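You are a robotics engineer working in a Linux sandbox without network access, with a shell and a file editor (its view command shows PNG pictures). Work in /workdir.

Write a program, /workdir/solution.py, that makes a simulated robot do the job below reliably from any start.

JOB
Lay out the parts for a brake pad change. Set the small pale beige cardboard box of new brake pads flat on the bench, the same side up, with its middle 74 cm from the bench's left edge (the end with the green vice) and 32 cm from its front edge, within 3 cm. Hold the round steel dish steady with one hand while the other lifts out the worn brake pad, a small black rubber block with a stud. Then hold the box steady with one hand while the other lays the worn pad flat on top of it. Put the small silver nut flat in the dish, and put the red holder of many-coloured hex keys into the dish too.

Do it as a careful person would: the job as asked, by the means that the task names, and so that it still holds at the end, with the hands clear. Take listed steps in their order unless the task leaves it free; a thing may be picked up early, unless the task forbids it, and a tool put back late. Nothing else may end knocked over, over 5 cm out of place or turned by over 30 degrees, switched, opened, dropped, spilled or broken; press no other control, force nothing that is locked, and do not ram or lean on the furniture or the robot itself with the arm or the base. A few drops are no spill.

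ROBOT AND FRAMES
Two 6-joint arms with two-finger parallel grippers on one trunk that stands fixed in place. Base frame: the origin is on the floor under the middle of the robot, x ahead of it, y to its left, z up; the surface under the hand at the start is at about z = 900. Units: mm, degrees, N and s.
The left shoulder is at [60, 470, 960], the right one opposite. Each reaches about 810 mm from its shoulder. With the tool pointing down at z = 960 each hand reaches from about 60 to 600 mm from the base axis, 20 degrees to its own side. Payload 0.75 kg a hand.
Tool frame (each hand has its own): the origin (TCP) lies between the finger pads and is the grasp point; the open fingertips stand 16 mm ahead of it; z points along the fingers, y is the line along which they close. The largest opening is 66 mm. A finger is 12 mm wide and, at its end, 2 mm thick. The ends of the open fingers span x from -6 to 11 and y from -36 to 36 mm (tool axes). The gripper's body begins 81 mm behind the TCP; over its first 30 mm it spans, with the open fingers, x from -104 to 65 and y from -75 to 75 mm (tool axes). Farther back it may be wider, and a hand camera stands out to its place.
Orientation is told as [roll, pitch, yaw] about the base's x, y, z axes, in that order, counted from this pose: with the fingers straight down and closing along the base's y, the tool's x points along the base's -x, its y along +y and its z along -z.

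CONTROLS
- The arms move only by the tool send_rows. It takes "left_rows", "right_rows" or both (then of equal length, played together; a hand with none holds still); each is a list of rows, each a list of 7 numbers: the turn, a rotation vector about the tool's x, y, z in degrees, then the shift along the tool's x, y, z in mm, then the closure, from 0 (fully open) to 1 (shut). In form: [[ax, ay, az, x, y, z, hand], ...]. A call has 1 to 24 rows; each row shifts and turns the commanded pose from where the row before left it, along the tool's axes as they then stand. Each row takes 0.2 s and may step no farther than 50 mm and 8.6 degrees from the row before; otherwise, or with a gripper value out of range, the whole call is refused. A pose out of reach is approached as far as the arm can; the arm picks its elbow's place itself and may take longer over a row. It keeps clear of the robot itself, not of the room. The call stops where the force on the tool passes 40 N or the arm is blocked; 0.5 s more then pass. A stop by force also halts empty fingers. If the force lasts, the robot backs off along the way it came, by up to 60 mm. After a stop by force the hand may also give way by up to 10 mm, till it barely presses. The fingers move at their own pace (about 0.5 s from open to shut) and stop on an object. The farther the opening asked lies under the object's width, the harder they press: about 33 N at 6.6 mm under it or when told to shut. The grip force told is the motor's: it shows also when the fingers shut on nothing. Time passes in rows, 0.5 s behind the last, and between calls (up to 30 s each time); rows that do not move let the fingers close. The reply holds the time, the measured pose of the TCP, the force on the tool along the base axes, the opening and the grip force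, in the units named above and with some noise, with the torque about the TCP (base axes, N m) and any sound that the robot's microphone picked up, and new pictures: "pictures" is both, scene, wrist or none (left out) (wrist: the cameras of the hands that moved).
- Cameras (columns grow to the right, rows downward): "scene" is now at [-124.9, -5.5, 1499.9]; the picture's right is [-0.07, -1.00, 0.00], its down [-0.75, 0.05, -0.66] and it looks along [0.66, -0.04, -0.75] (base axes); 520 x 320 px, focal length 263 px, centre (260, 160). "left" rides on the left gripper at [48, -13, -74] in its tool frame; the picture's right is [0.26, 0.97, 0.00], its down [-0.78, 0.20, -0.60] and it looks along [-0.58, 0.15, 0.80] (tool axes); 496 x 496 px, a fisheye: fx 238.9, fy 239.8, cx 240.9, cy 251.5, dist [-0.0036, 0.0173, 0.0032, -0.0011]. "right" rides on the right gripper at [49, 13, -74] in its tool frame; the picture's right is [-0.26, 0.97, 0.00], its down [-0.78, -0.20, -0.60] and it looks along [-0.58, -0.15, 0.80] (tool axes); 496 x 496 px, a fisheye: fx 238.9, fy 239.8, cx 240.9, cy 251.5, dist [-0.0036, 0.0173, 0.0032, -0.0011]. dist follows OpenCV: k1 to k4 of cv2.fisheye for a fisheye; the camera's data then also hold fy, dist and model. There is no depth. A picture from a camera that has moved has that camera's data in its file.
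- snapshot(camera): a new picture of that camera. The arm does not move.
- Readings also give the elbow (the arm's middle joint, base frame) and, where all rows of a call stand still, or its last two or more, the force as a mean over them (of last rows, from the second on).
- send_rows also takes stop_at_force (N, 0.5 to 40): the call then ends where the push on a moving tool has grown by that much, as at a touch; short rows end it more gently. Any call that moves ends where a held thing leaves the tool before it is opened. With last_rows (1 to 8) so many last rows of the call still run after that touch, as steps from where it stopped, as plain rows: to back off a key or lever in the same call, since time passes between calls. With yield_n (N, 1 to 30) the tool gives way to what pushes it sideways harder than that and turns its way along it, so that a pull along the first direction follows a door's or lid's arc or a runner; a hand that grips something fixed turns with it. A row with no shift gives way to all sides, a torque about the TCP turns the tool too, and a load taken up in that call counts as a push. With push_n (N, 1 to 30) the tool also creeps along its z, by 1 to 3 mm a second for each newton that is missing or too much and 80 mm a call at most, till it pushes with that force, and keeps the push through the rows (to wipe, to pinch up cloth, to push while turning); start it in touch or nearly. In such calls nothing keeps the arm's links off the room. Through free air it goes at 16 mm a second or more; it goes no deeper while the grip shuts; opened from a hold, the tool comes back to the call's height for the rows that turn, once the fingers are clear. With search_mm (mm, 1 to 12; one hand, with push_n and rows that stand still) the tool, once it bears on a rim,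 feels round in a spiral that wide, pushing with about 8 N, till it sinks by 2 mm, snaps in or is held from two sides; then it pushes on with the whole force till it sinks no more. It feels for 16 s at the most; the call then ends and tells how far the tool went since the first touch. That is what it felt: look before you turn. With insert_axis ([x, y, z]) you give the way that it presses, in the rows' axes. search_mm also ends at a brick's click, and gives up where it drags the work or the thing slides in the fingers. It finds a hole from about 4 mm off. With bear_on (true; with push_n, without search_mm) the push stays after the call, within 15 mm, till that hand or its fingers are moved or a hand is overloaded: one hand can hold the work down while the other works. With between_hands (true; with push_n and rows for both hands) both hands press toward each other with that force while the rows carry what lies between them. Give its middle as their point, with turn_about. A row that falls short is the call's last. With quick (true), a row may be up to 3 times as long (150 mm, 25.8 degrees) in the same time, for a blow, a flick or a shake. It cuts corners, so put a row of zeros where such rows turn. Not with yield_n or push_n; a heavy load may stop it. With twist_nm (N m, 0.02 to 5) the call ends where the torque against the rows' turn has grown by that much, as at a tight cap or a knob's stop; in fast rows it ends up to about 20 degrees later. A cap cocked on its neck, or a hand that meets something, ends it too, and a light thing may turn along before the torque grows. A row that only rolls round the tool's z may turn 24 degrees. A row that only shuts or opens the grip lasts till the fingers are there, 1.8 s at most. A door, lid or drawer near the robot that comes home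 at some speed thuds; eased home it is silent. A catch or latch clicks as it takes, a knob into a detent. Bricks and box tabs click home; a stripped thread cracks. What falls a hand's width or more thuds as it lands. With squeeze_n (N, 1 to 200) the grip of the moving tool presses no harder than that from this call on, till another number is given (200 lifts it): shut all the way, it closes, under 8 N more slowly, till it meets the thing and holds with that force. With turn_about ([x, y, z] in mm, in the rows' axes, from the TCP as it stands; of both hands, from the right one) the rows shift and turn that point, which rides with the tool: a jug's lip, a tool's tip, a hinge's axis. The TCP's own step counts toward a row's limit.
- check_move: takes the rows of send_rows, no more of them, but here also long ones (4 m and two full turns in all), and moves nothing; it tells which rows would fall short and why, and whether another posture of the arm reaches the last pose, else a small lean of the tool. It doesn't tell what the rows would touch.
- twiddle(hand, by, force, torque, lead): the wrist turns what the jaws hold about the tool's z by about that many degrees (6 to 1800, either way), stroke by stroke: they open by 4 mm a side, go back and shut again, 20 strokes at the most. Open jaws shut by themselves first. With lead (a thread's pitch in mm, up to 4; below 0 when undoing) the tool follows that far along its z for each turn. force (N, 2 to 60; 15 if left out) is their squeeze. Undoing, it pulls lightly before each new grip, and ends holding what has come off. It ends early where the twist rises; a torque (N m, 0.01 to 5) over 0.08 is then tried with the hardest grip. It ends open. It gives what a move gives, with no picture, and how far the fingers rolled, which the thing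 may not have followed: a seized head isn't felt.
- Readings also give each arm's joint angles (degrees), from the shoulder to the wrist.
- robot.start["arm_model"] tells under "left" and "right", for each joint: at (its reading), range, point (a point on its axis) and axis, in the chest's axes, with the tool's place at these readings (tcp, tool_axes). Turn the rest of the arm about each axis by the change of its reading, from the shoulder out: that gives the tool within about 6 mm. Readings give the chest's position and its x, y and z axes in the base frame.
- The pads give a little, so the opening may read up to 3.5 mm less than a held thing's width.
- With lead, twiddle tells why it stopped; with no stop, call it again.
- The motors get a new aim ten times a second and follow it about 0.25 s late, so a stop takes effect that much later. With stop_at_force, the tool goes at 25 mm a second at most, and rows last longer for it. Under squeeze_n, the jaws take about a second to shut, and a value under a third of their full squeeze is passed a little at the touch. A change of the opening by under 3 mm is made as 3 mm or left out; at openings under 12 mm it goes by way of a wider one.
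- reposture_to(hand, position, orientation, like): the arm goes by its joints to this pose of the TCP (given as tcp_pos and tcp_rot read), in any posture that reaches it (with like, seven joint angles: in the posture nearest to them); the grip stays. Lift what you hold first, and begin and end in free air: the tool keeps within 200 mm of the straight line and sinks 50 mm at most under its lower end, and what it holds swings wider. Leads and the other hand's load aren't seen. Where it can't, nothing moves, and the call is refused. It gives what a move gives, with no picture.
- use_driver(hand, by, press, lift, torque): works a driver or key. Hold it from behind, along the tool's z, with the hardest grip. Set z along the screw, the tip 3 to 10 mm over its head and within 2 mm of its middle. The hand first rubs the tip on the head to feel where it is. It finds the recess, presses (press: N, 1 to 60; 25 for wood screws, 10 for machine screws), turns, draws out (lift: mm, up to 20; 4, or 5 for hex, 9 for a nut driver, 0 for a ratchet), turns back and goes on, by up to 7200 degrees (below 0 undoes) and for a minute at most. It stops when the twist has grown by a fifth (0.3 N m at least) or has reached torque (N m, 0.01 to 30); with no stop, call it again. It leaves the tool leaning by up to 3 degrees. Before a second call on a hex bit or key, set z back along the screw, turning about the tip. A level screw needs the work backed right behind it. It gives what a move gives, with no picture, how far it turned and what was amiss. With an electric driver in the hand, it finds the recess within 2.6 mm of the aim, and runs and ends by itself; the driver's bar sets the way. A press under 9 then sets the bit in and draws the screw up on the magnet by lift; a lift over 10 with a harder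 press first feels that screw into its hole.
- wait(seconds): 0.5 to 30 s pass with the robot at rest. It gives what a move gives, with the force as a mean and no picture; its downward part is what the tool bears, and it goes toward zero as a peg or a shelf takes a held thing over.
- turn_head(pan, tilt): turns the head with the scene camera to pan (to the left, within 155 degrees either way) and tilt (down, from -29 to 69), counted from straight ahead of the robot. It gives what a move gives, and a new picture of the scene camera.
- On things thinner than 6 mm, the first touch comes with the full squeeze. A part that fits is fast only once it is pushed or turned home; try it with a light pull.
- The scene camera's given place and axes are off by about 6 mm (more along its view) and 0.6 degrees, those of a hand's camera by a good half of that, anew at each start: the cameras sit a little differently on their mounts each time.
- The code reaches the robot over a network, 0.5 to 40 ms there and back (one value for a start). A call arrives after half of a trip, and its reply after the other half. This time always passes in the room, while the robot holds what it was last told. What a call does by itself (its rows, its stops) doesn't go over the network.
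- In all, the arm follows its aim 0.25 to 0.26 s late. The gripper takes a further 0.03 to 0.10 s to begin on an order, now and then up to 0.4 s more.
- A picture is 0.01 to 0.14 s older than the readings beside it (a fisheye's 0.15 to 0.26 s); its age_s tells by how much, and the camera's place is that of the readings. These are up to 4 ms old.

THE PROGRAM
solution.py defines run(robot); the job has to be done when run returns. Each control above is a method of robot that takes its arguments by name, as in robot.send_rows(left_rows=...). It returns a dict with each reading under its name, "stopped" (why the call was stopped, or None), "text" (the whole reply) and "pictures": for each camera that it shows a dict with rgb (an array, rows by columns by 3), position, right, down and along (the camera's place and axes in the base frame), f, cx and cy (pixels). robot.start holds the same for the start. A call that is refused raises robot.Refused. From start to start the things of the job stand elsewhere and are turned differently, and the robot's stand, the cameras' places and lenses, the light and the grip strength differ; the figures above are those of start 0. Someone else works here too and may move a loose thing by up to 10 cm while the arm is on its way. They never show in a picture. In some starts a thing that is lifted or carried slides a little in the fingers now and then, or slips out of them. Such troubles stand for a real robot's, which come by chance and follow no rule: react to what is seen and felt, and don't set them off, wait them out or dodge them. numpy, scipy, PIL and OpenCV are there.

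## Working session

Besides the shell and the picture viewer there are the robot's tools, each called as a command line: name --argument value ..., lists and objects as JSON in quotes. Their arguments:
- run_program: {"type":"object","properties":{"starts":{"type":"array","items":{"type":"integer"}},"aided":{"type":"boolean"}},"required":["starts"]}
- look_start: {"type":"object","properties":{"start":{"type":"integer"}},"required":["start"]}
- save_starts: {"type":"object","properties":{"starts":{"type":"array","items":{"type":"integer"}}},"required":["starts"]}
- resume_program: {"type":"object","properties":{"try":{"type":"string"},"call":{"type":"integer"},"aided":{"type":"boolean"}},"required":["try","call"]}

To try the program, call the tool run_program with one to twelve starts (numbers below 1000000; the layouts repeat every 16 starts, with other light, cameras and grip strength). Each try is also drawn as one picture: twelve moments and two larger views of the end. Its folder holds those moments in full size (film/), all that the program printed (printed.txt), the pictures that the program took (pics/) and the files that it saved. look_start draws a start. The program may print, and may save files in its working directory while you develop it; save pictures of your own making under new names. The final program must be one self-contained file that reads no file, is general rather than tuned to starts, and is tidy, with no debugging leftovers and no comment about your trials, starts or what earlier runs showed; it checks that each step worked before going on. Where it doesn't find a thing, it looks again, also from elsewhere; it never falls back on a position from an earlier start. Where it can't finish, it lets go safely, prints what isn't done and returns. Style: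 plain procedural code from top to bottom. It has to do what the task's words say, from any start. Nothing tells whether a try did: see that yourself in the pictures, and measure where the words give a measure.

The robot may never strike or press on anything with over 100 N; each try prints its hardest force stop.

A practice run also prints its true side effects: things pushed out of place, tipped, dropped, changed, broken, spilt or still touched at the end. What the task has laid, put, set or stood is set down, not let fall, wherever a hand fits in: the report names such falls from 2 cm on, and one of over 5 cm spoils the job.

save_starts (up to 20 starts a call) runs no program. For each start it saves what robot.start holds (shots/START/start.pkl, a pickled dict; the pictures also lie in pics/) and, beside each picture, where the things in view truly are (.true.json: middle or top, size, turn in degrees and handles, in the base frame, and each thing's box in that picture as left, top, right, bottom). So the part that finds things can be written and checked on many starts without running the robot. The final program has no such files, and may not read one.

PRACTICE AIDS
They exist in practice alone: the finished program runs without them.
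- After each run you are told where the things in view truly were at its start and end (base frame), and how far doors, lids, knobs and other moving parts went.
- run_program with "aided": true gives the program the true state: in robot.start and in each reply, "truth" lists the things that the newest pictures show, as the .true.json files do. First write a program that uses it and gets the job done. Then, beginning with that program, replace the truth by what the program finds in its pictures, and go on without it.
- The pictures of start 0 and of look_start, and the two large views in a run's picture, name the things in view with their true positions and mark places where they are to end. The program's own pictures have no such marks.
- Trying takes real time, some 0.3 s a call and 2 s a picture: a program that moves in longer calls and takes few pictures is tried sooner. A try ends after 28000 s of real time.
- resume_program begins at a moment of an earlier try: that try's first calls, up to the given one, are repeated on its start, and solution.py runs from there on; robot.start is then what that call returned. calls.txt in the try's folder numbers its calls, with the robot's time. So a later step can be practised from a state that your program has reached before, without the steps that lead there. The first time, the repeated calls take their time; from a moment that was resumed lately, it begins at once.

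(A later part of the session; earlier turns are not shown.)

View /tmp/m.png

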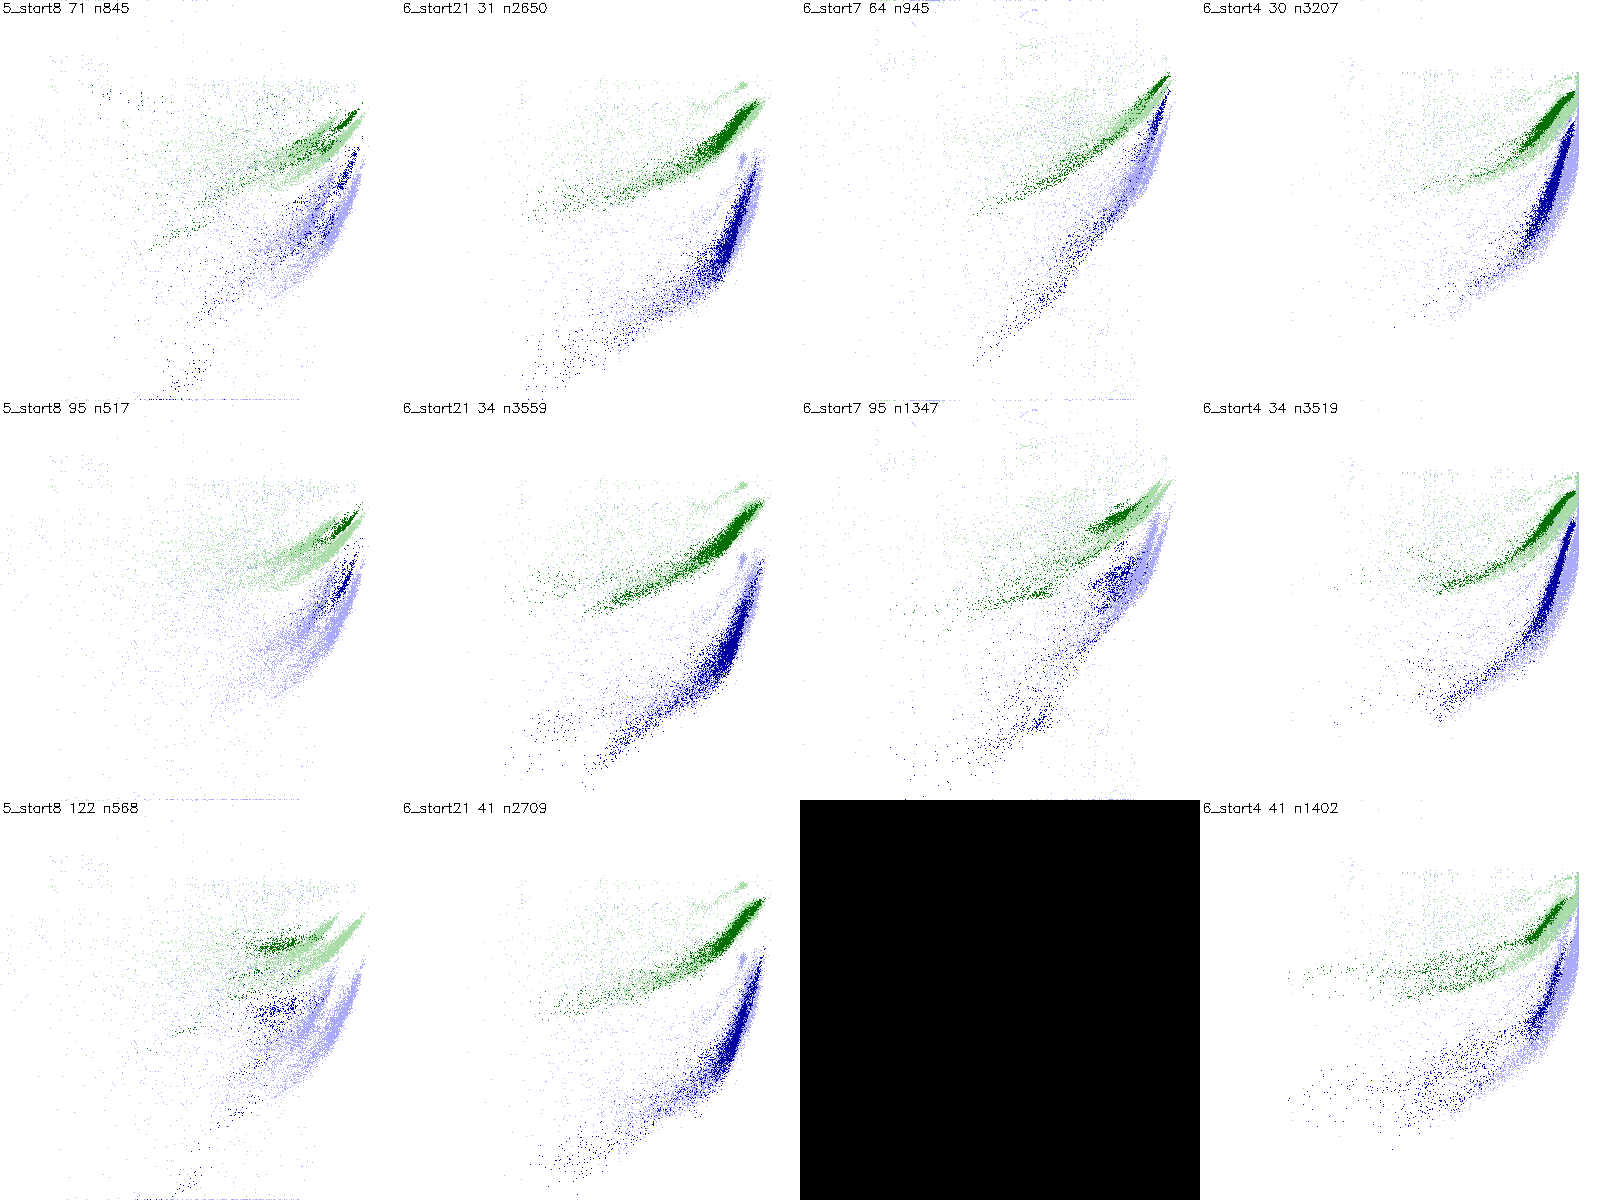

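```bash
cd /workdir/dev; wc -l parts/*.py; cat parts/10_head.py parts/20_geom.py
```

```text
   94 parts/10_head.py
   81 parts/20_geom.py
  135 parts/30_motion.py
  262 parts/40_vision.py
  253 parts/50_find.py
  224 parts/60_plan.py
  355 parts/70_steps.py
 1404 total
"""Lay out the parts for a brake pad change.

The bench's grain is mapped first. Every picture of a hand camera is matched
against that map, which tells where the hand truly is, and shapes of known size
are fitted to the pictures to tell where the parts are.

Units are mm and degrees, poses are 4 x 4 matrices in the base frame, and `w`
holds all that is known about the robot and the bench.
"""
import contextlib
import functools
import itertools
import math
from types import SimpleNamespace

import cv2
import numpy as np
from scipy.ndimage import map_coordinates
from scipy.optimize import least_squares, minimize
from scipy.spatial import ConvexHull, cKDTree
from scipy.spatial.transform import Rotation

STEPS = {"box": "setting the box in its place", "pad": "laying the worn pad on the box",
         "nut": "putting the nut in the dish", "keys": "putting the hex keys in the dish"}
KINDS = ("dish", "box", "keys", "pad", "nut")
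BASE_FOR = {"pad": "box", "nut": "dish", "keys": "dish"}

GOAL_FROM_LEFT, GOAL_FROM_FRONT = 740.0, 305.0
BENCH_Z = 900.0
MAP_CORNER, MAP_SHAPE, MAP_STEP = np.array([150.0, -690.0]), (420, 1120), 1.5
# The part of the bench that is mostly bare, and how far back the parts may lie.
BENCH_MIDDLE, OPEN_BENCH, WORK_DEPTH = np.array([450.0, 0.0]), np.array([180.0, 600.0]), 690.0
NO_COLOURS = np.zeros((0, 3))

# Length, width and height of the things.
SIZE = {"box": (110.0, 50.0, 32.0), "dish": (149.0, 149.0, 42.0), "pad": (50.5, 11.0, 10.0),
        "nut": (17.0, 17.0, 8.0), "hole": (8.4, 8.4, 8.0), "keys": (105.0, 36.0, 28.0)}
ROUND = ("dish", "nut", "hole")
DISH_FLOOR, DISH_FLOOR_RADIUS = 14.0, 60.0
# The levels above the bench on which each may lie, and how well its silhouette has to stand out.
LEVELS = {"box": [0], "dish": [0], "pad": [14, 0, 32], "nut": [0, 14], "keys": [0, 14]}
BASE_AT = {14: "dish", 32: "box"}
EDGE_TINTS = (0.2, 0.06, 0.1)
LEAST_LIKENESS = {"box": 0.55, "dish": 0.76, "pad": 0.7, "nut": 0.75, "keys": 0.45}
SURE_LIKENESS = {"box": 0.65, "dish": 0.76, "pad": 0.75, "nut": 0.6, "keys": 0.6}

# How each is taken: the fingertips' height above its underside, the squeeze (N), and the openings,
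# the tilts of the hand and the distances from its middle that will do.
GRIP = {"box": (11.0, 20, (66,), range(15, 50, 5), (0, 10, 20)),
        "pad": (0.5, 200, (30, 22), range(2, 45, 3), (14, -22)),
        "nut": (0.3, 200, (36, 28), range(0, 45, 10), (0,)),
        "keys": (9.0, 200, (58,), range(0, 40, 5), (0, 8))}

RELEASE_GAP, CARRY_HEIGHT, CARRY_GAP, TRAVEL_Z = 16.0, 18.0, 15.0, 1005.0

# Fingertip places, azimuths and tilts from which the hands survey the bench and search it.
SURVEY = {"left": [((400, 620, 1110), 0, 0), ((410, 380, 1100), 0, 0), ((380, 180, 1100), -20, 0),
                   ((400, 100, 1100), -45, 25)],
          "right": [((410, -380, 1100), 0, 0), ((380, -180, 1100), 20, 0), ((400, -100, 1100), 45, 25)]}
SEARCH_POSTS = [(x, y, 35, tilt) for x, y, tilt in ((330, 40, 15), (330, 190, 0), (330, 340, 0), (450, 60, 30),
                                                    (470, 190, 15), (470, 340, 0))]

# The arms and their grippers.
SHOULDER = {"left": np.array([60.0, 470.0, 960.0]), "right": np.array([60.0, -470.0, 960.0])}
SIDE = {"left": 1, "right": -1}
UPPER_ARM, FOREARM, WRIST_TO_TCP = 305.8, 300.0, 199.7
FULL_OPENING = 66.0
TIP = np.array([3.4, 0.0, 16.0])
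# Corners of one finger, counted from its gripping face, and the edges of its tip when fully open.
FINGER = np.array([(x, y, z) for xs, ys, z in (((-1, 8), (0, 4.6), 16), ((-28, 32), (0, 30), -45))
                   for x in xs for y in ys])
FINGERTIP_EDGES = np.array([[(7.9, 37.6, 16), (12.7, 46.1, -6)], [(-1.1, 33, 16), (7.9, 33, 16)],
                            [(-9.1, 35.1, -6), (-1.1, 33, 16)]])
# The x, y and z ranges of the gripper's carriage, rail, body, two cameras and wrist.
GRIPPER_BLOCKS = [((-22, 22), (-45, 45), (-72, -50)), ((-25, 25), (-76, 76), (-97, -72)),
                  ((-60, 25), (-24, 24), (-135, -97)), ((40, 65), (-23, 23), (-95, -70)),
                  ((-112, -60), (-22, 22), (-135, -98)), ((-33, 33), (-33, 33), (-230, -135))]
EASY_STRETCH, LONGEST_STRETCH = 560.0, 596.0
# How far each joint trails its command when driven up (1) and down (-1), and the shoulder's share per 100 mm of reach.
LAG = {1: np.array([0.2, 1.5, 0.3, 0.1, 0.1, 0.1]), -1: np.array([-0.2, -0.5, -0.5, -0.1, -0.4, -0.1])}
LAG_BY_REACH = {1: 0.48, -1: 0.14}
LEAST_MOVE = np.array([0.08, 0.2, 0.15, 0.3, 0.2, 0.3])


class Trouble(Exception):
    """A step did not work out; the text says why."""


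class Slip(Trouble):
    """The load has left the fingers."""

    def __init__(self, hand):
        super().__init__(f"The {hand.load.kind} slipped out of the {hand.name} hand.")
        self.hand = hand


# ---------------------------------------------------------------- poses

def pose(axes, place):
    T = np.eye(4)
    T[:3, :3], T[:3, 3] = axes, place
    return T


def turn(order, *angles):
    return Rotation.from_euler(order, angles[0] if len(angles) == 1 else angles, degrees=True).as_matrix()


def apply(T, points):
    return np.asarray(points, float) @ T[:3, :3].T + T[:3, 3]


def shifted(T, by):
    return pose(T[:3, :3], T[:3, 3] + by)


def raised(T, by):
    return shifted(T, [0, 0, by])


def wrap(angle, period=360.0):
    return (angle + period / 2) % period - period / 2


def heading(angle):
    return np.array([math.cos(math.radians(angle)), math.sin(math.radians(angle)), 0.0])


def bearing(start, end):
    return math.degrees(math.atan2(end[1] - start[1], end[0] - start[0]))


def apart(a, b):
    return math.hypot(a[0] - b[0], a[1] - b[1])


def angle_between(A, B):
    return math.degrees(Rotation.from_matrix(A[:3, :3].T @ B[:3, :3]).magnitude())


def between(A, B, step, turn_step):
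    """Poses on the straight way from A (left out) to B."""
    spin = Rotation.from_matrix(A[:3, :3].T @ B[:3, :3]).as_rotvec()
    way = B[:3, 3] - A[:3, 3]
    n = max(1, math.ceil(np.linalg.norm(way) / step), math.ceil(angle_between(A, B) / turn_step))
    return [pose(A[:3, :3] @ Rotation.from_rotvec(spin * k / n).as_matrix(), A[:3, 3] + way * k / n)
            for k in range(1, n + 1)]


def hand_pose(tip, azimuth=0.0, tilt=0.0, roll=0.0):
    """The tool with its fingertips at `tip`, tilted from straight down toward `azimuth`."""
    axes = turn("ZY", azimuth, -tilt) @ np.diag([-1.0, 1.0, -1.0]) @ turn("z", roll)
    return pose(axes, np.asarray(tip, float) - axes @ TIP)


def stretch(name, T):
    """Distance from the shoulder to the wrist."""
    return np.linalg.norm(T[:3, 3] - WRIST_TO_TCP * T[:3, 2] - SHOULDER[name])


def joints(name, T):
    """Base, shoulder, elbow and the three wrist angles that give the pose T."""
    x, y, z = T[:3, 3] - WRIST_TO_TCP * T[:3, 2] - SHOULDER[name]
    far = min(math.hypot(x, y, z), UPPER_ARM + FOREARM - 3)
    base, rise = math.degrees(math.atan2(y, x)), math.degrees(math.atan2(z, math.hypot(x, y)))
    upper = rise + math.degrees(math.acos((UPPER_ARM**2 + far**2 - FOREARM**2) / (2 * UPPER_ARM * far)))
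    lower = rise - math.degrees(math.acos((FOREARM**2 + far**2 - UPPER_ARM**2) / (2 * FOREARM * far)))
    wrist = Rotation.from_matrix(turn("ZY", base, 90 - lower).T @ T[:3, :3]).as_euler("ZYZ", degrees=True)
    return np.array([base, upper, upper - lower, *wrist])


def from_joints(name, q):
    upper, lower = turn("ZY", q[0], 90 - q[1]), turn("ZY", q[0], 90 - q[1] + q[2])
    axes = lower @ turn("ZYZ", *q[3:])
    return pose(axes, SHOULDER[name] + UPPER_ARM * upper[:, 2] + FOREARM * lower[:, 2] + WRIST_TO_TCP * axes[:, 2])
```

```bash
cd /workdir/dev; cat parts/40_vision.py
```

```text
# ---------------------------------------------------------------- cameras

def new_view(picture):
    u, _, vt = np.linalg.svd(np.column_stack([picture["right"], picture["down"], picture["along"]]))
    return SimpleNamespace(
        rgb=picture["rgb"].astype(np.float32), pose=pose(u @ vt, picture["position"]), bend=picture.get("dist"),
        focal=np.array([picture["f"], picture.get("fy", picture["f"])]),
        centre=np.array([picture["cx"], picture["cy"]]), clear=np.ones(picture["rgb"].shape[:2], np.float32))


def blur(image, sigma):
    return cv2.GaussianBlur(np.asarray(image, np.float32), (0, 0), sigma)


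def bent(view, angle):
    """The fisheye's ratio of picture radius to ray angle."""
    return 1 + angle**2 * np.polyval(view.bend[::-1], angle**2)


def project(view, points):
    local = (np.asarray(points, float) - view.pose[:3, 3]) @ view.pose[:3, :3]
    if view.bend is None:
        scale = 1 / np.maximum(local[..., 2], 1e-3)
    else:
        radius = np.hypot(local[..., 0], local[..., 1]) + 1e-9
        angle = np.minimum(np.arctan2(radius, local[..., 2]), 1.6)
        scale = angle * bent(view, angle) / radius
    return view.centre + view.focal * local[..., :2] * scale[..., None]


def on_bench(camera, rays):
    """Where the rays of a camera with this pose meet the bench top."""
    rays = rays @ camera[:3, :3].T
    return camera[:2, 3] + rays[:, :2] * (BENCH_Z - camera[2, 3]) / rays[:, 2:]


def sample(image, pixels, outside="constant"):
    return map_coordinates(image, [pixels[..., 1], pixels[..., 0]], order=1, mode=outside)


def nudged(camera, by):
    return pose(Rotation.from_rotvec(by[3:], degrees=True).as_matrix() @ camera[:3, :3], camera[:3, 3] + by[:3])


def polish(cost, start, steps):
    """The nearest minimum of `cost`."""
    simplex = np.vstack([start, start + np.diag(steps)])
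    return minimize(cost, start, method="Nelder-Mead", options=dict(initial_simplex=simplex, xatol=0.05, fatol=1e9)).x


def grid(*axes):
    return np.stack(np.meshgrid(*axes, indexing="ij"), axis=-1).reshape(-1, len(axes))


def camera_mount(hand, picture):
    """The camera's pose on the tool, from where the open fingertips show in its picture."""
    view = new_view(picture)
    view.pose = np.linalg.inv(hand.reading) @ view.pose
    points, ways = [], []
    for side in (1, -1):
        for start, end in FINGERTIP_EDGES * [1, side, 1]:
            points += [start + part * (end - start) for part in np.linspace(0.15, 0.85, 7)]
            ways += [side * (end - start) / np.linalg.norm(end - start)] * 7
    points, ways = np.array(points), np.array(ways)
    light = blur(np.minimum(view.rgb[..., 0], 170), 1.0)

    def contrast(shift, gap):
        at = project(view, points - shift[..., None, :])
        along = project(view, points + ways - shift[..., None, :]) - at
        out = gap * along[..., ::-1] * [1, -1] / np.linalg.norm(along, axis=-1, keepdims=True)
        return (sample(light, at + out) - sample(light, at - out)).mean(axis=-1)

    shifts = grid(*[np.arange(-10.5, 10.6, 1.5)] * 3)
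    shift = polish(lambda shift: -contrast(shift, 1.5), shifts[np.argmax(contrast(shifts, 3.5))], [1, 1, 1])
    return shifted(view.pose, shift)


def covered(view, clouds):
    """Mask of the pixels that these convex clouds of points take up."""
    mask = np.zeros(view.rgb.shape[:2], np.uint8)
    for cloud in clouds:
        corners = cloud[ConvexHull(cloud).simplices]
        points = np.concatenate([corners * part + np.roll(corners, 1, axis=1) * (1 - part) for part in (0, 0.3, 0.7)])
        points = points[(points - view.pose[:3, 3]) @ view.pose[:3, 2] > 0]
        if len(points):
            cv2.fillConvexPoly(mask, cv2.convexHull(np.int32(project(view, points))), 1)
    return cv2.dilate(mask, np.ones((5, 5), np.uint8)) > 0


def unhidden(w, hand, view):
    """Mask of the pixels that are taken up neither by the lens's rim nor by the robot or its load."""
    clouds = []
    for each in w.hands.values():
        T = true_pose(each)
        clouds += [apply(T, (FINGER + [0, each.width / 2, 0]) * [1, side, 1]) for side in (1, -1)]
        if each.load:
            clouds.append(apply(T, each.load.body))
        if each is not hand:
            clouds += [apply(T, grid(*block)) for block in GRIPPER_BLOCKS]
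            arm, girth = [apply(T, [0, 0, -WRIST_TO_TCP]), each.elbow, SHOULDER[each.name]], grid(*[(-38, 38)] * 3)
            clouds += [np.concatenate([start + girth, end + girth]) for start, end in zip(arm, arm[1:])]
    lens = cv2.circle(np.zeros(view.rgb.shape[:2], np.float32), tuple(view.centre.astype(int)), 253, 1, -1)
    return lens * ~covered(view, clouds)


def read_colours(view, solids=(), earlier=NO_COLOURS):
    """Give the view its `tints` and its mask of `wood`, and hand back samples of the bench's colours.

    The tints are the log brightness, and how much greener and bluer a pixel is than bare bench that is as bright.
    The `earlier` samples of this camera help out where little of the bench shows beside the `solids`.
    """
    red, green, blue = cv2.split(np.log(blur(view.rgb, 0.8) + 6).astype(float))
    bare = ~covered(view, solids)
    steps = np.linspace(-2, 2, 121) * (view.pose[2, 3] - BENCH_Z)
    points = grid(steps + view.pose[0, 3], steps + view.pose[1, 3], [BENCH_Z])
    pixels = project(view, points[(abs(points[:, :2] - BENCH_MIDDLE) < OPEN_BENCH).all(axis=1)])
    pixels = pixels[sample(view.clear * bare, pixels) > 0.99]
    colours = np.column_stack([sample(image, pixels) for image in (red, green - red, blue - red)])
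    colours = np.concatenate([colours, earlier[::len(earlier) // 300 + 1]])
    usual = (abs(colours - np.median(colours, axis=0)) < [1.5, 0.15, 0.3]).all(axis=1)
    for _ in range(4):
        curves = np.polyfit(colours[usual, 0], colours[usual, 1:], 2)
        off = abs(colours[:, 1:] - np.vander(colours[:, 0], 3) @ curves)
        usual = (off < 4 * np.median(off, axis=0)).all(axis=1)
    level = np.clip(red, *np.percentile(colours[usual, 0], [0.5, 99.9]))
    green, blue = (tint - red - np.polyval(curve, level) for tint, curve in zip((green, blue), curves.T))
    view.tints = red, green, blue
    view.wood = bare & (red > np.percentile(colours[usual, 0], 75) - 1.1) & (green > -0.25) & (blue < 0.2)
    return colours[usual]


# ---------------------------------------------------------------- the map of the bench

@functools.lru_cache(16)
def map_points(z=BENCH_Z, thinning=1):
    xs, ys = (MAP_CORNER[k] + MAP_STEP * np.arange((thinning - 1) / 2, MAP_SHAPE[k], thinning) for k in (0, 1))
    return grid(xs, ys, [z]).reshape(len(xs), len(ys), 3)


def from_above(view, images, z=BENCH_Z):
    """The view's `images` laid on the level z, and how sharp each cell is (1 at 1 mm a pixel)."""
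    points = map_points(z, 4)
    sharp = (view.pose[2, 3] - z) * view.focal[0] / ((points - view.pose[:3, 3])**2).sum(axis=-1)
    pixels, sharp = (cv2.resize(np.float32(each), MAP_SHAPE[::-1]) for each in (project(view, points), sharp))
    laid = [cv2.remap(np.asarray(image, np.float32), pixels, None, cv2.INTER_LINEAR) for image in (*images, view.clear)]
    return *laid[:-1], laid[-1] * sharp


def grain_of(view):
    """The wood's grain seen from above, free of shading, and how much each cell counts."""
    light = np.log(view.rgb.mean(axis=2) + 20)
    light = blur(light, max(0.3, 0.5 * MAP_STEP * view.focal[0] / (view.pose[2, 3] - BENCH_Z)))
    light, wood, sharp = from_above(view, [light, cv2.erode(view.wood.astype(np.uint8), np.ones((5, 5), np.uint8))])
    known = (wood > 0.99) & (sharp > (0.11 if view.bend is None else 0.25))
    fine, broad = (blur(light * known, mm / MAP_STEP) / (blur(known, mm / MAP_STEP) + 1e-4) for mm in (2, 9))
    return np.clip((fine - broad) * known, -0.08, 0.08), known * sharp**3


def blend(layers):
    weight = sum(weight for _, weight in layers)
    return sum(image * weight for image, weight in layers) / (weight + 1e-9), weight


def match_grain(view, seen, other, reach):
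    """Rays of `view` through patches of its grain `seen`, and where these lie in the grain `other`."""
    half, reach = round(24 / MAP_STEP), round(reach / MAP_STEP)
    cover = [cv2.blur((weight > 0).astype(np.float32), (2 * half + 1,) * 2) for _, weight in (seen, other)]
    padded = np.pad(other[0], reach)
    pairs = []
    for i, j in np.argwhere(((cover[0] > 0.85) & (cover[1] > 0.7))[half:-half:13, half:-half:13]) * 13 + half:
        patch = seen[0][i - half:i + half + 1, j - half:j + half + 1]
        around = padded[i - half:i + half + 1 + 2 * reach, j - half:j + half + 1 + 2 * reach]
        likeness = cv2.matchTemplate(around, patch, cv2.TM_CCOEFF_NORMED)
        _, best, _, (b, a) = cv2.minMaxLoc(likeness)
        if best > 0.45 and 0 < min(a, b) and max(a, b) < 2 * reach:
            rest = [(low - high) / (2 * (low + high - 2 * best) - 1e-9)
                    for low, _, high in (likeness[a - 1:a + 2, b], likeness[a, b - 1:b + 2])]
            pairs.append([[i, j], [i + a - reach + rest[0], j + b - reach + rest[1]]])
    places = MAP_CORNER + MAP_STEP * np.reshape(pairs, (-1, 2, 2))
    return rays_to(view, places[:, 0]), places[:, 1]


def rays_to(view, places):
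    local = (np.column_stack([places, np.full(len(places), BENCH_Z)]) - view.pose[:3, 3]) @ view.pose[:3, :3]
    return local / np.linalg.norm(local, axis=1, keepdims=True)


def locate(view, grain, reaches):
    """Correct the view's pose by the map. False, and no change, if the two do not match."""
    guess, by = view.pose, np.zeros(6)
    for reach in reaches:
        rays, places = match_grain(view, grain_of(view), grain, reach)

        def errors(by):
            return np.append(on_bench(nudged(guess, by), rays) - places, by / [15, 15, 15, 6, 6, 6])

        for scale in (10, 3, 1):
            by = least_squares(errors, by, loss="cauchy", f_scale=min(scale, reach / 4)).x
        view.pose = nudged(guess, by)
    agreeing = (np.linalg.norm(on_bench(view.pose, rays) - places, axis=1) < 2).sum()
    if agreeing < max(15, 0.4 * len(rays)):
        view.pose = guess
    return view.pose is not guess


def adjust(views, told):
    """Bring the views into line with each other and, on the whole, with their `told` poses."""
    grains = [grain_of(view) for view in views]
    ties = []
    for a, b in itertools.combinations(range(len(views)), 2):
        rays, places = match_grain(views[a], grains[a], grains[b], 9)
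        rays, places = (each[::len(rays) // 80 + 1] for each in (rays, places))
        sharp = min(1.0, 330 / max(views[k].pose[2, 3] - BENCH_Z for k in (a, b)))
        ties.append((a, rays, b, rays_to(views[b], places), sharp))
    doubts = [[6, 6, 6, 0.6, 0.6, 0.6] if view.bend is None else [8, 8, 8, 4, 4, 4] for view in views]

    def errors(by):
        cameras = [nudged(view.pose, each) for view, each in zip(views, by.reshape(-1, 6))]
        size = np.mean([camera[2, 3] - BENCH_Z for camera in cameras]) / np.mean([T[2, 3] - BENCH_Z for T in told])
        gaps = np.concatenate([(on_bench(cameras[a], rays) - on_bench(cameras[b], others)).ravel() * sharp / size
                               for a, rays, b, others, sharp in ties])
        strays = [np.append(C[:3, 3] - T[:3, 3], Rotation.from_matrix(C[:3, :3] @ T[:3, :3].T).as_rotvec(degrees=True))
                  for C, T in zip(cameras, told)]
        return np.append(np.sign(gaps) * np.sqrt(np.log1p(gaps**2)), np.divide(strays, doubts))

    by = least_squares(errors, np.zeros(6 * len(views)), max_nfev=15).x
    for view, each in zip(views, by.reshape(-1, 6)):
        view.pose = nudged(view.pose, each)


def map_bench(head_views, hand_views):
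    """Give the views their true poses, and hand back those for which that worked."""
    told = {id(view): view.pose for view in head_views + hand_views}
    first = grain_of(head_views[0])
    head_views = head_views[:1] + [view for view in head_views[1:] if locate(view, first, (24, 9))]
    rough = blend([grain_of(view) for view in head_views])
    hand_views = [view for view in hand_views if locate(view, rough, (54, 15, 9))]
    adjust(head_views + hand_views, [told[id(view)] for view in head_views + hand_views])
    return head_views, hand_views


def find_edge(views, angles):
    """The bench's edge whose outward normal is one of `angles`: that angle, and its offset along the normal."""
    wood, weight = blend([(wood, sharp * (sharp > 0.25))
                          for wood, sharp in (from_above(view, [view.wood]) for view in views)])
    seen = (weight > 0) & (map_points()[..., 0] < BENCH_MIDDLE[0] + OPEN_BENCH[0])
    points, wood = map_points()[seen], wood[seen]
    found = []
    for angle in angles:
        far = points @ heading(angle)
        cell = ((far - far.min()) / 2).astype(int)
        count = np.bincount(cell)
        share = np.bincount(cell, wood) / (count + 1e-9)
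        drop = (share[:-4] - share[4:]) * np.minimum(count[:-4], count[4:])
        step = np.convolve(drop, [1, 2, 3, 2, 1], "same") / 9
        found.append((step.max(), angle, far.min() + 2 * np.argmax(step) + 5))
    strength, angle, offset = max(found)
    if strength < 30:
        raise Trouble("The bench's edges do not show.")
    return angle, offset
```

```bash
cd /workdir/dev; cat parts/50_find.py
```

```text
# ---------------------------------------------------------------- finding the things

def new_thing(kind, x, y, z, yaw):
    """A thing of this kind, with the middle of its underside at x, y, z."""
    return SimpleNamespace(kind=kind, pose=pose(turn("z", yaw), [x, y, z]), place=np.array([x, y, z]), yaw=yaw)


def base_of(place):
    """What a thing at this place lies in or on; None for the bench."""
    return BASE_AT.get(round(place[2] - BENCH_Z))


def cue(view, kind):
    """A picture in which this kind of thing is brighter, by 1 or more, than what lies around it."""
    light, green, blue = view.tints
    if kind == "box":
        return np.clip(np.minimum(green, 0.45 - np.maximum(green, 0.6 * abs(blue))) / 0.05, -0.5, 4)
    if kind == "keys":
        return np.clip((-green - 0.15) / 0.2, 0, 4)
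    if kind == "pad":
        return (blur(light, 25) - light) / 0.3
    return blue / 0.1


def solid(thing):
    """The corners of the thing, with a small margin."""
    corners = footprint(thing.kind)[::4 if thing.kind == "dish" else 1] * 1.05
    return apply(thing.pose, np.concatenate([corners, corners + [0, 0, SIZE[thing.kind][2]]]))


def sights(w, views, kind, z):
    """The views, made ready for finding this kind of thing on the level z."""
    base = base_of([0, 0, z])
    others = [solid(thing) for thing in w.things.values() if thing.kind not in (kind, base)]
    return [SimpleNamespace(**{**vars(view), "cue": cue(view, kind), "clear": view.clear * ~covered(view, others),
                               "on_steel": base == "dish" and kind != "keys"}) for view in views]


def footprint(kind):
    length, width, _ = SIZE[kind]
    if kind in ROUND:
        return np.array([heading(angle) for angle in range(0, 360, 6 if kind == "dish" else 20)]) * length / 2
    return np.array([[1, 1, 0], [-1, 1, 0], [-1, -1, 0], [1, -1, 0]]) * [length, width, 0] / 2


def outlines(kind, spots, eye):
    """Points around the silhouette that the thing shows to `eye`, for each x, y, z, yaw of `spots`.

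    The dish's wall mirrors the bench, so only its rim counts.
    """
    corners, (length, _, height) = footprint(kind), SIZE[kind]
    axes = turn("z", spots[:, 3:]).reshape(-1, 3, 3)
    start = np.einsum("hij,nj->hni", axes, corners * [0.82 if kind == "keys" else 1, 1, 1]) + spots[:, None, :3]
    side = np.roll(start, -1, axis=1) - start
    sides_show = kind not in ("dish", "hole")
    rise = np.where((np.cross(side, eye - start)[..., 2] < 0) & sides_show, 0.0, height)[..., None] * [0, 0, 1]
    pieces = [(start + rise, side, np.linalg.norm(side[0], axis=1))]
    if kind == "keys":
        pieces = [(pieces[0][0][:, ::2], side[:, ::2], pieces[0][2][::2]), cheek_ends(spots, axes, eye)]
    elif sides_show:
        before = np.roll(rise, 1, axis=1)
        pieces.append((start + before, rise - before, np.full(len(corners), height / (2 if kind == "nut" else 1))))
    points, ways = [], []
    for first, way, spans in pieces:
        counts = np.maximum(1, np.round(2 * spans / math.sqrt(length))).astype(int)
        which = np.repeat(np.arange(len(counts)), counts)
        parts = np.concatenate([np.arange(count) + 0.5 for count in counts])
        ways.append(way[:, which] / counts[which, None])
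        points.append(first[:, which] + ways[-1] * parts[:, None])
    return np.concatenate(points, axis=1), np.concatenate(ways, axis=1)


def cheek_ends(spots, axes, eye):
    """The key holder is open between its two cheeks: pieces of outline across their round ends."""
    length, width, height = SIZE["keys"]
    ends, sides = grid([1, -1], [1, -1]).T[..., None]
    along, across, up = axes[:, None, :, 0], axes[:, None, :, 1], np.array([0, 0, 1])
    hubs = spots[:, None, :3] + ends * along * (length - height) / 2 + sides * across * (width / 2 - 2.2) + up * height / 2
    ahead, above = ((eye - hubs) * along).sum(axis=-1, keepdims=True), (eye - hubs)[..., 2:]
    grazed = np.arctan2(above, ahead) - ends * np.arccos(np.minimum(1, height / 2 / np.hypot(ahead, above)))
    way = ends * across * 20
    return hubs + height / 2 * (np.cos(grazed) * along + np.sin(grazed) * up) - way / 2, way, np.ones(4)


def contrast(kind, view, inside, outside):
    """How much the cue steps up from the pixels `outside` to those `inside`. On smooth steel any sharp step counts."""
    def step(image):
        return sample(image, inside) - sample(image, outside)

    if kind == "hole":
        return np.tanh(-step(view.tints[0]) / 0.15)
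    if kind == "dish":
        light, green, blue = (step(tint) for tint in view.tints)
        return np.tanh(np.maximum(-light / 0.3, 0) + abs(green) / 0.15 + np.maximum(blue / 0.1, 0) - 0.35)
    if view.on_steel:
        steps = [step(tint) / usual for tint, usual in zip(view.tints, EDGE_TINTS)]
        return np.tanh(0.2 * step(view.cue) + np.linalg.norm(steps, axis=0) - 0.3)
    return np.tanh(step(view.cue))


def likeness(kind, spots, views, gap):
    """How well the silhouette stands out, from -1 to 1, at each of `spots`; `gap` mm to each side are compared."""
    total, weight, whole = 0.0, 0.0, 0.0
    for view in views:
        points, ways = outlines(kind, spots, view.pose[:3, 3])
        at = project(view, points)
        along = project(view, points + ways) - at
        span = np.linalg.norm(along, axis=-1) + 1e-9
        pixel = view.focal[0] / np.linalg.norm(points - view.pose[:3, 3], axis=-1)
        out = along[..., ::-1] * [-1, 1] * (np.maximum(gap * pixel, 1.3) / span)[..., None]
        seen = span * pixel**2 * sample(view.clear, at + out) * sample(view.clear, at - out)
        total += (seen * contrast(kind, view, at - out, at + out)).sum(axis=1)
        weight += seen.sum(axis=1)
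        whole = np.maximum(whole, (span * pixel**2).sum(axis=1))
    score = total / np.maximum(weight, 0.6 * whole)
    return (score + likeness("hole", spots, views, gap)) / 2 if kind == "nut" else score


def likely_spots(kind, views, z, allowed):
    """Rough places and turns at which the cues, seen from above, have the thing's outline."""
    length, _, height = SIZE[kind]
    level, soft = (z + height, 1.0) if kind in ROUND else (z + 0.7 * height, 0.1 * height)
    half = round(0.6 * length / MAP_STEP) + 2
    window = tuple(slice(max(0, cells.min() - half), cells.max() + half) for cells in np.nonzero(allowed))
    layers = []
    for view in views:
        image, sharp = (each[window] for each in from_above(view, [view.cue], level))
        if kind == "keys":
            image = cv2.morphologyEx(image, cv2.MORPH_CLOSE, cv2.getStructuringElement(cv2.MORPH_ELLIPSE, (29, 29)))
        slope = np.array(np.gradient(blur(image, soft))) * 2.5 * soft
        slope *= cv2.erode(np.uint8(sharp > 0.2), np.ones((5, 5))) / np.sqrt(1 + (slope**2).sum(axis=0))
        layers.append((slope, sharp**3))
    slope, _ = blend(layers)
    inflow = -np.float32(np.gradient(slope[0], axis=0) + np.gradient(slope[1], axis=1))
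    best, best_yaw = np.zeros_like(inflow), np.zeros_like(inflow)
    for yaw in [0] if kind in ROUND else range(0, 180, 10):
        corners = (footprint(kind) @ turn("z", yaw).T)[:, 1::-1] / MAP_STEP + half
        inside = cv2.fillConvexPoly(np.zeros((2 * half + 1,) * 2, np.float32), np.int32(corners.round()), 1)
        fits = cv2.filter2D(inflow, -1, inside) * allowed[window]
        best_yaw[fits > best] = yaw
        best = np.maximum(best, fits)
    peaks = (best > 0) & (best == cv2.dilate(best, np.ones((15, 15))))
    spots = np.column_stack([map_points(z)[window][peaks], best_yaw[peaks]])[np.argsort(-best[peaks])]
    if kind == "nut":
        return sorted(spots[:25], key=lambda spot: -stands_alone(spot, views))[:10]
    return spots[:5]


def likely_spots_in(dish, kind, views):
    """The same on the dish's floor, by trying every place and turn."""
    length = SIZE[kind][0]
    steps = np.arange(-DISH_FLOOR_RADIUS, DISH_FLOOR_RADIUS, 2.0 if kind == "nut" else 3.0)
    spots = grid(steps, steps, [DISH_FLOOR], [0] if kind == "nut" else np.arange(0, 180, 10))
    ends = length / 2 * np.column_stack([np.cos(np.radians(spots[:, 3])), np.sin(np.radians(spots[:, 3]))])
    if kind == "nut":
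        farthest = np.linalg.norm(spots[:, :2], axis=1) + length / 2
    else:
        farthest = np.maximum(*(np.linalg.norm(spots[:, :2] + way * ends, axis=1) for way in (1, -1)))
    spots = spots[farthest < DISH_FLOOR_RADIUS + 3] + np.append(dish.place, 0)
    return spots[np.argsort(-likeness(kind, spots, views, 2.0))[:4]]


def fit(kind, spot, views):
    """The spot near `spot`, on its level, at which the silhouette stands out best."""
    def best_of(spots, gap):
        return spots[np.argmax(likeness(kind, spots, views, gap))]

    def polished(spot, gap):
        flat = polish(lambda at: -likeness(kind, np.insert(at, 2, spot[2])[None], views, gap)[0],
                      spot[[0, 1, 3]], [gap + 1, gap + 1, 5])
        return np.insert(flat, 2, spot[2])

    def slid(spot):
        return best_of(spot + np.outer(np.arange(-36, 37), np.append(heading(spot[3]), 0)), 1.5)

    step = 1.5 if kind in ROUND else SIZE[kind][2] / 6
    around = np.arange(-3, 4) * step
    tries = [best_of(spot + grid(around, around, [0], [0] if kind in ROUND else [-10, -5, 0, 5, 10]), max(step, 2))]
    if step > 2:
        tries = [slid(polished(each, 2.5)) for each in (tries[0], spot)]
    return best_of(np.array([polished(each, 0.8) for each in tries]), 1.5) * [1, 1, 1, kind not in ROUND]


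def stands_alone(spot, views):
    """From 0 to 1: how far a nut at this spot has wood around it, and is not part of something long."""
    ring = np.array([heading(angle) for angle in range(0, 360, 15)])
    top = spot[:3] + [0, 0, SIZE["nut"][2]]
    marks, weights = [], []
    for view in views:
        _, green, blue = view.tints
        face, beside = project(view, top + 6.3 * ring), project(view, top + 17.0 * ring - [0, 0, 4])
        bare = np.mean((abs(sample(green, beside)) < 0.12) & (abs(sample(blue, beside)) < 0.22))
        usual = np.median(sample(blue, beside))
        grey = (sample(blue, beside) - usual) / max(sample(blue, face).mean() - usual, 0.15)
        through = max(np.minimum(grey, np.roll(grey, steps)).max() for steps in (10, 11, 12))
        marks.append(np.clip([(bare / 0.7)**2, (0.75 - through) / 0.35], 0, 1).prod())
        seen = sample(view.clear, beside).mean() * sample(view.clear, face).mean()
        weights.append(seen / np.linalg.norm(top - view.pose[:3, 3])**4 + 1e-20)
    return np.average(marks, weights=weights)


def rated(kind, spot, views):
    """The best spot near `spot`, with its score in front."""
    spot = fit(kind, spot, views)
    score = likeness(kind, spot[None], views, 1.5)[0]
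    if views[0].on_steel:
        score *= abs(score)
    elif kind == "nut":
        score *= stands_alone(spot, views)
    return score, *spot


def ground(w, points):
    """The level on which a small thing at these places would lie."""
    dish, box = w.things.get("dish"), w.things.get("box")
    level = np.full(points.shape[:-1], BENCH_Z)
    if dish:
        level += DISH_FLOOR * (np.linalg.norm(points[..., :2] - dish.place[:2], axis=-1) < SIZE["dish"][0] / 2 - 8)
    if box:
        level += SIZE["box"][2] * (distance_to(box, points * [1, 1, 0] + [0, 0, box.place[2] + 1]) < 0)
    return level


def find(w, kind, views, near=None, within=160.0):
    """The thing of this kind, if the views show it; with `near`, only close to that place."""
    def allowed(points):
        fits = (points @ w.inward > w.front + 8) & (points[..., 0] < WORK_DEPTH) & (abs(points[..., 1]) < 560)
        if kind not in BASE_AT.values():
            fits &= ground(w, points) == points[..., 2]
        return fits if near is None else fits & (np.linalg.norm(points[..., :2] - near[:2], axis=-1) < within)

    found = []
    for rise in LEVELS[kind] if kind in w.anywhere else LEVELS[kind][:1]:
        cells = allowed(map_points(BENCH_Z + rise))
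        if cells.any():
            ready = sights(w, views, kind, BENCH_Z + rise)
            if ready[0].on_steel:
                spots = likely_spots_in(w.things["dish"], kind, ready)
            else:
                spots = likely_spots(kind, ready, BENCH_Z + rise, cells)
            found += [rated(kind, spot, ready) for spot in spots]
    w.found = sorted(found, reverse=True)
    score, *spot = max((each for each in found if allowed(np.array(each[1:4]))), default=(0,))
    return new_thing(kind, *spot) if score > LEAST_LIKENESS[kind] else None


def recognise(w, thing, view):
    """The thing as the view shows it, if it is within a few millimetres of where it is thought to be."""
    ready = sights(w, [view], thing.kind, thing.place[2])
    score, *spot = rated(thing.kind, np.append(thing.place, thing.yaw), ready)
    return new_thing(thing.kind, *spot) if score > SURE_LIKENESS[thing.kind] else None
```

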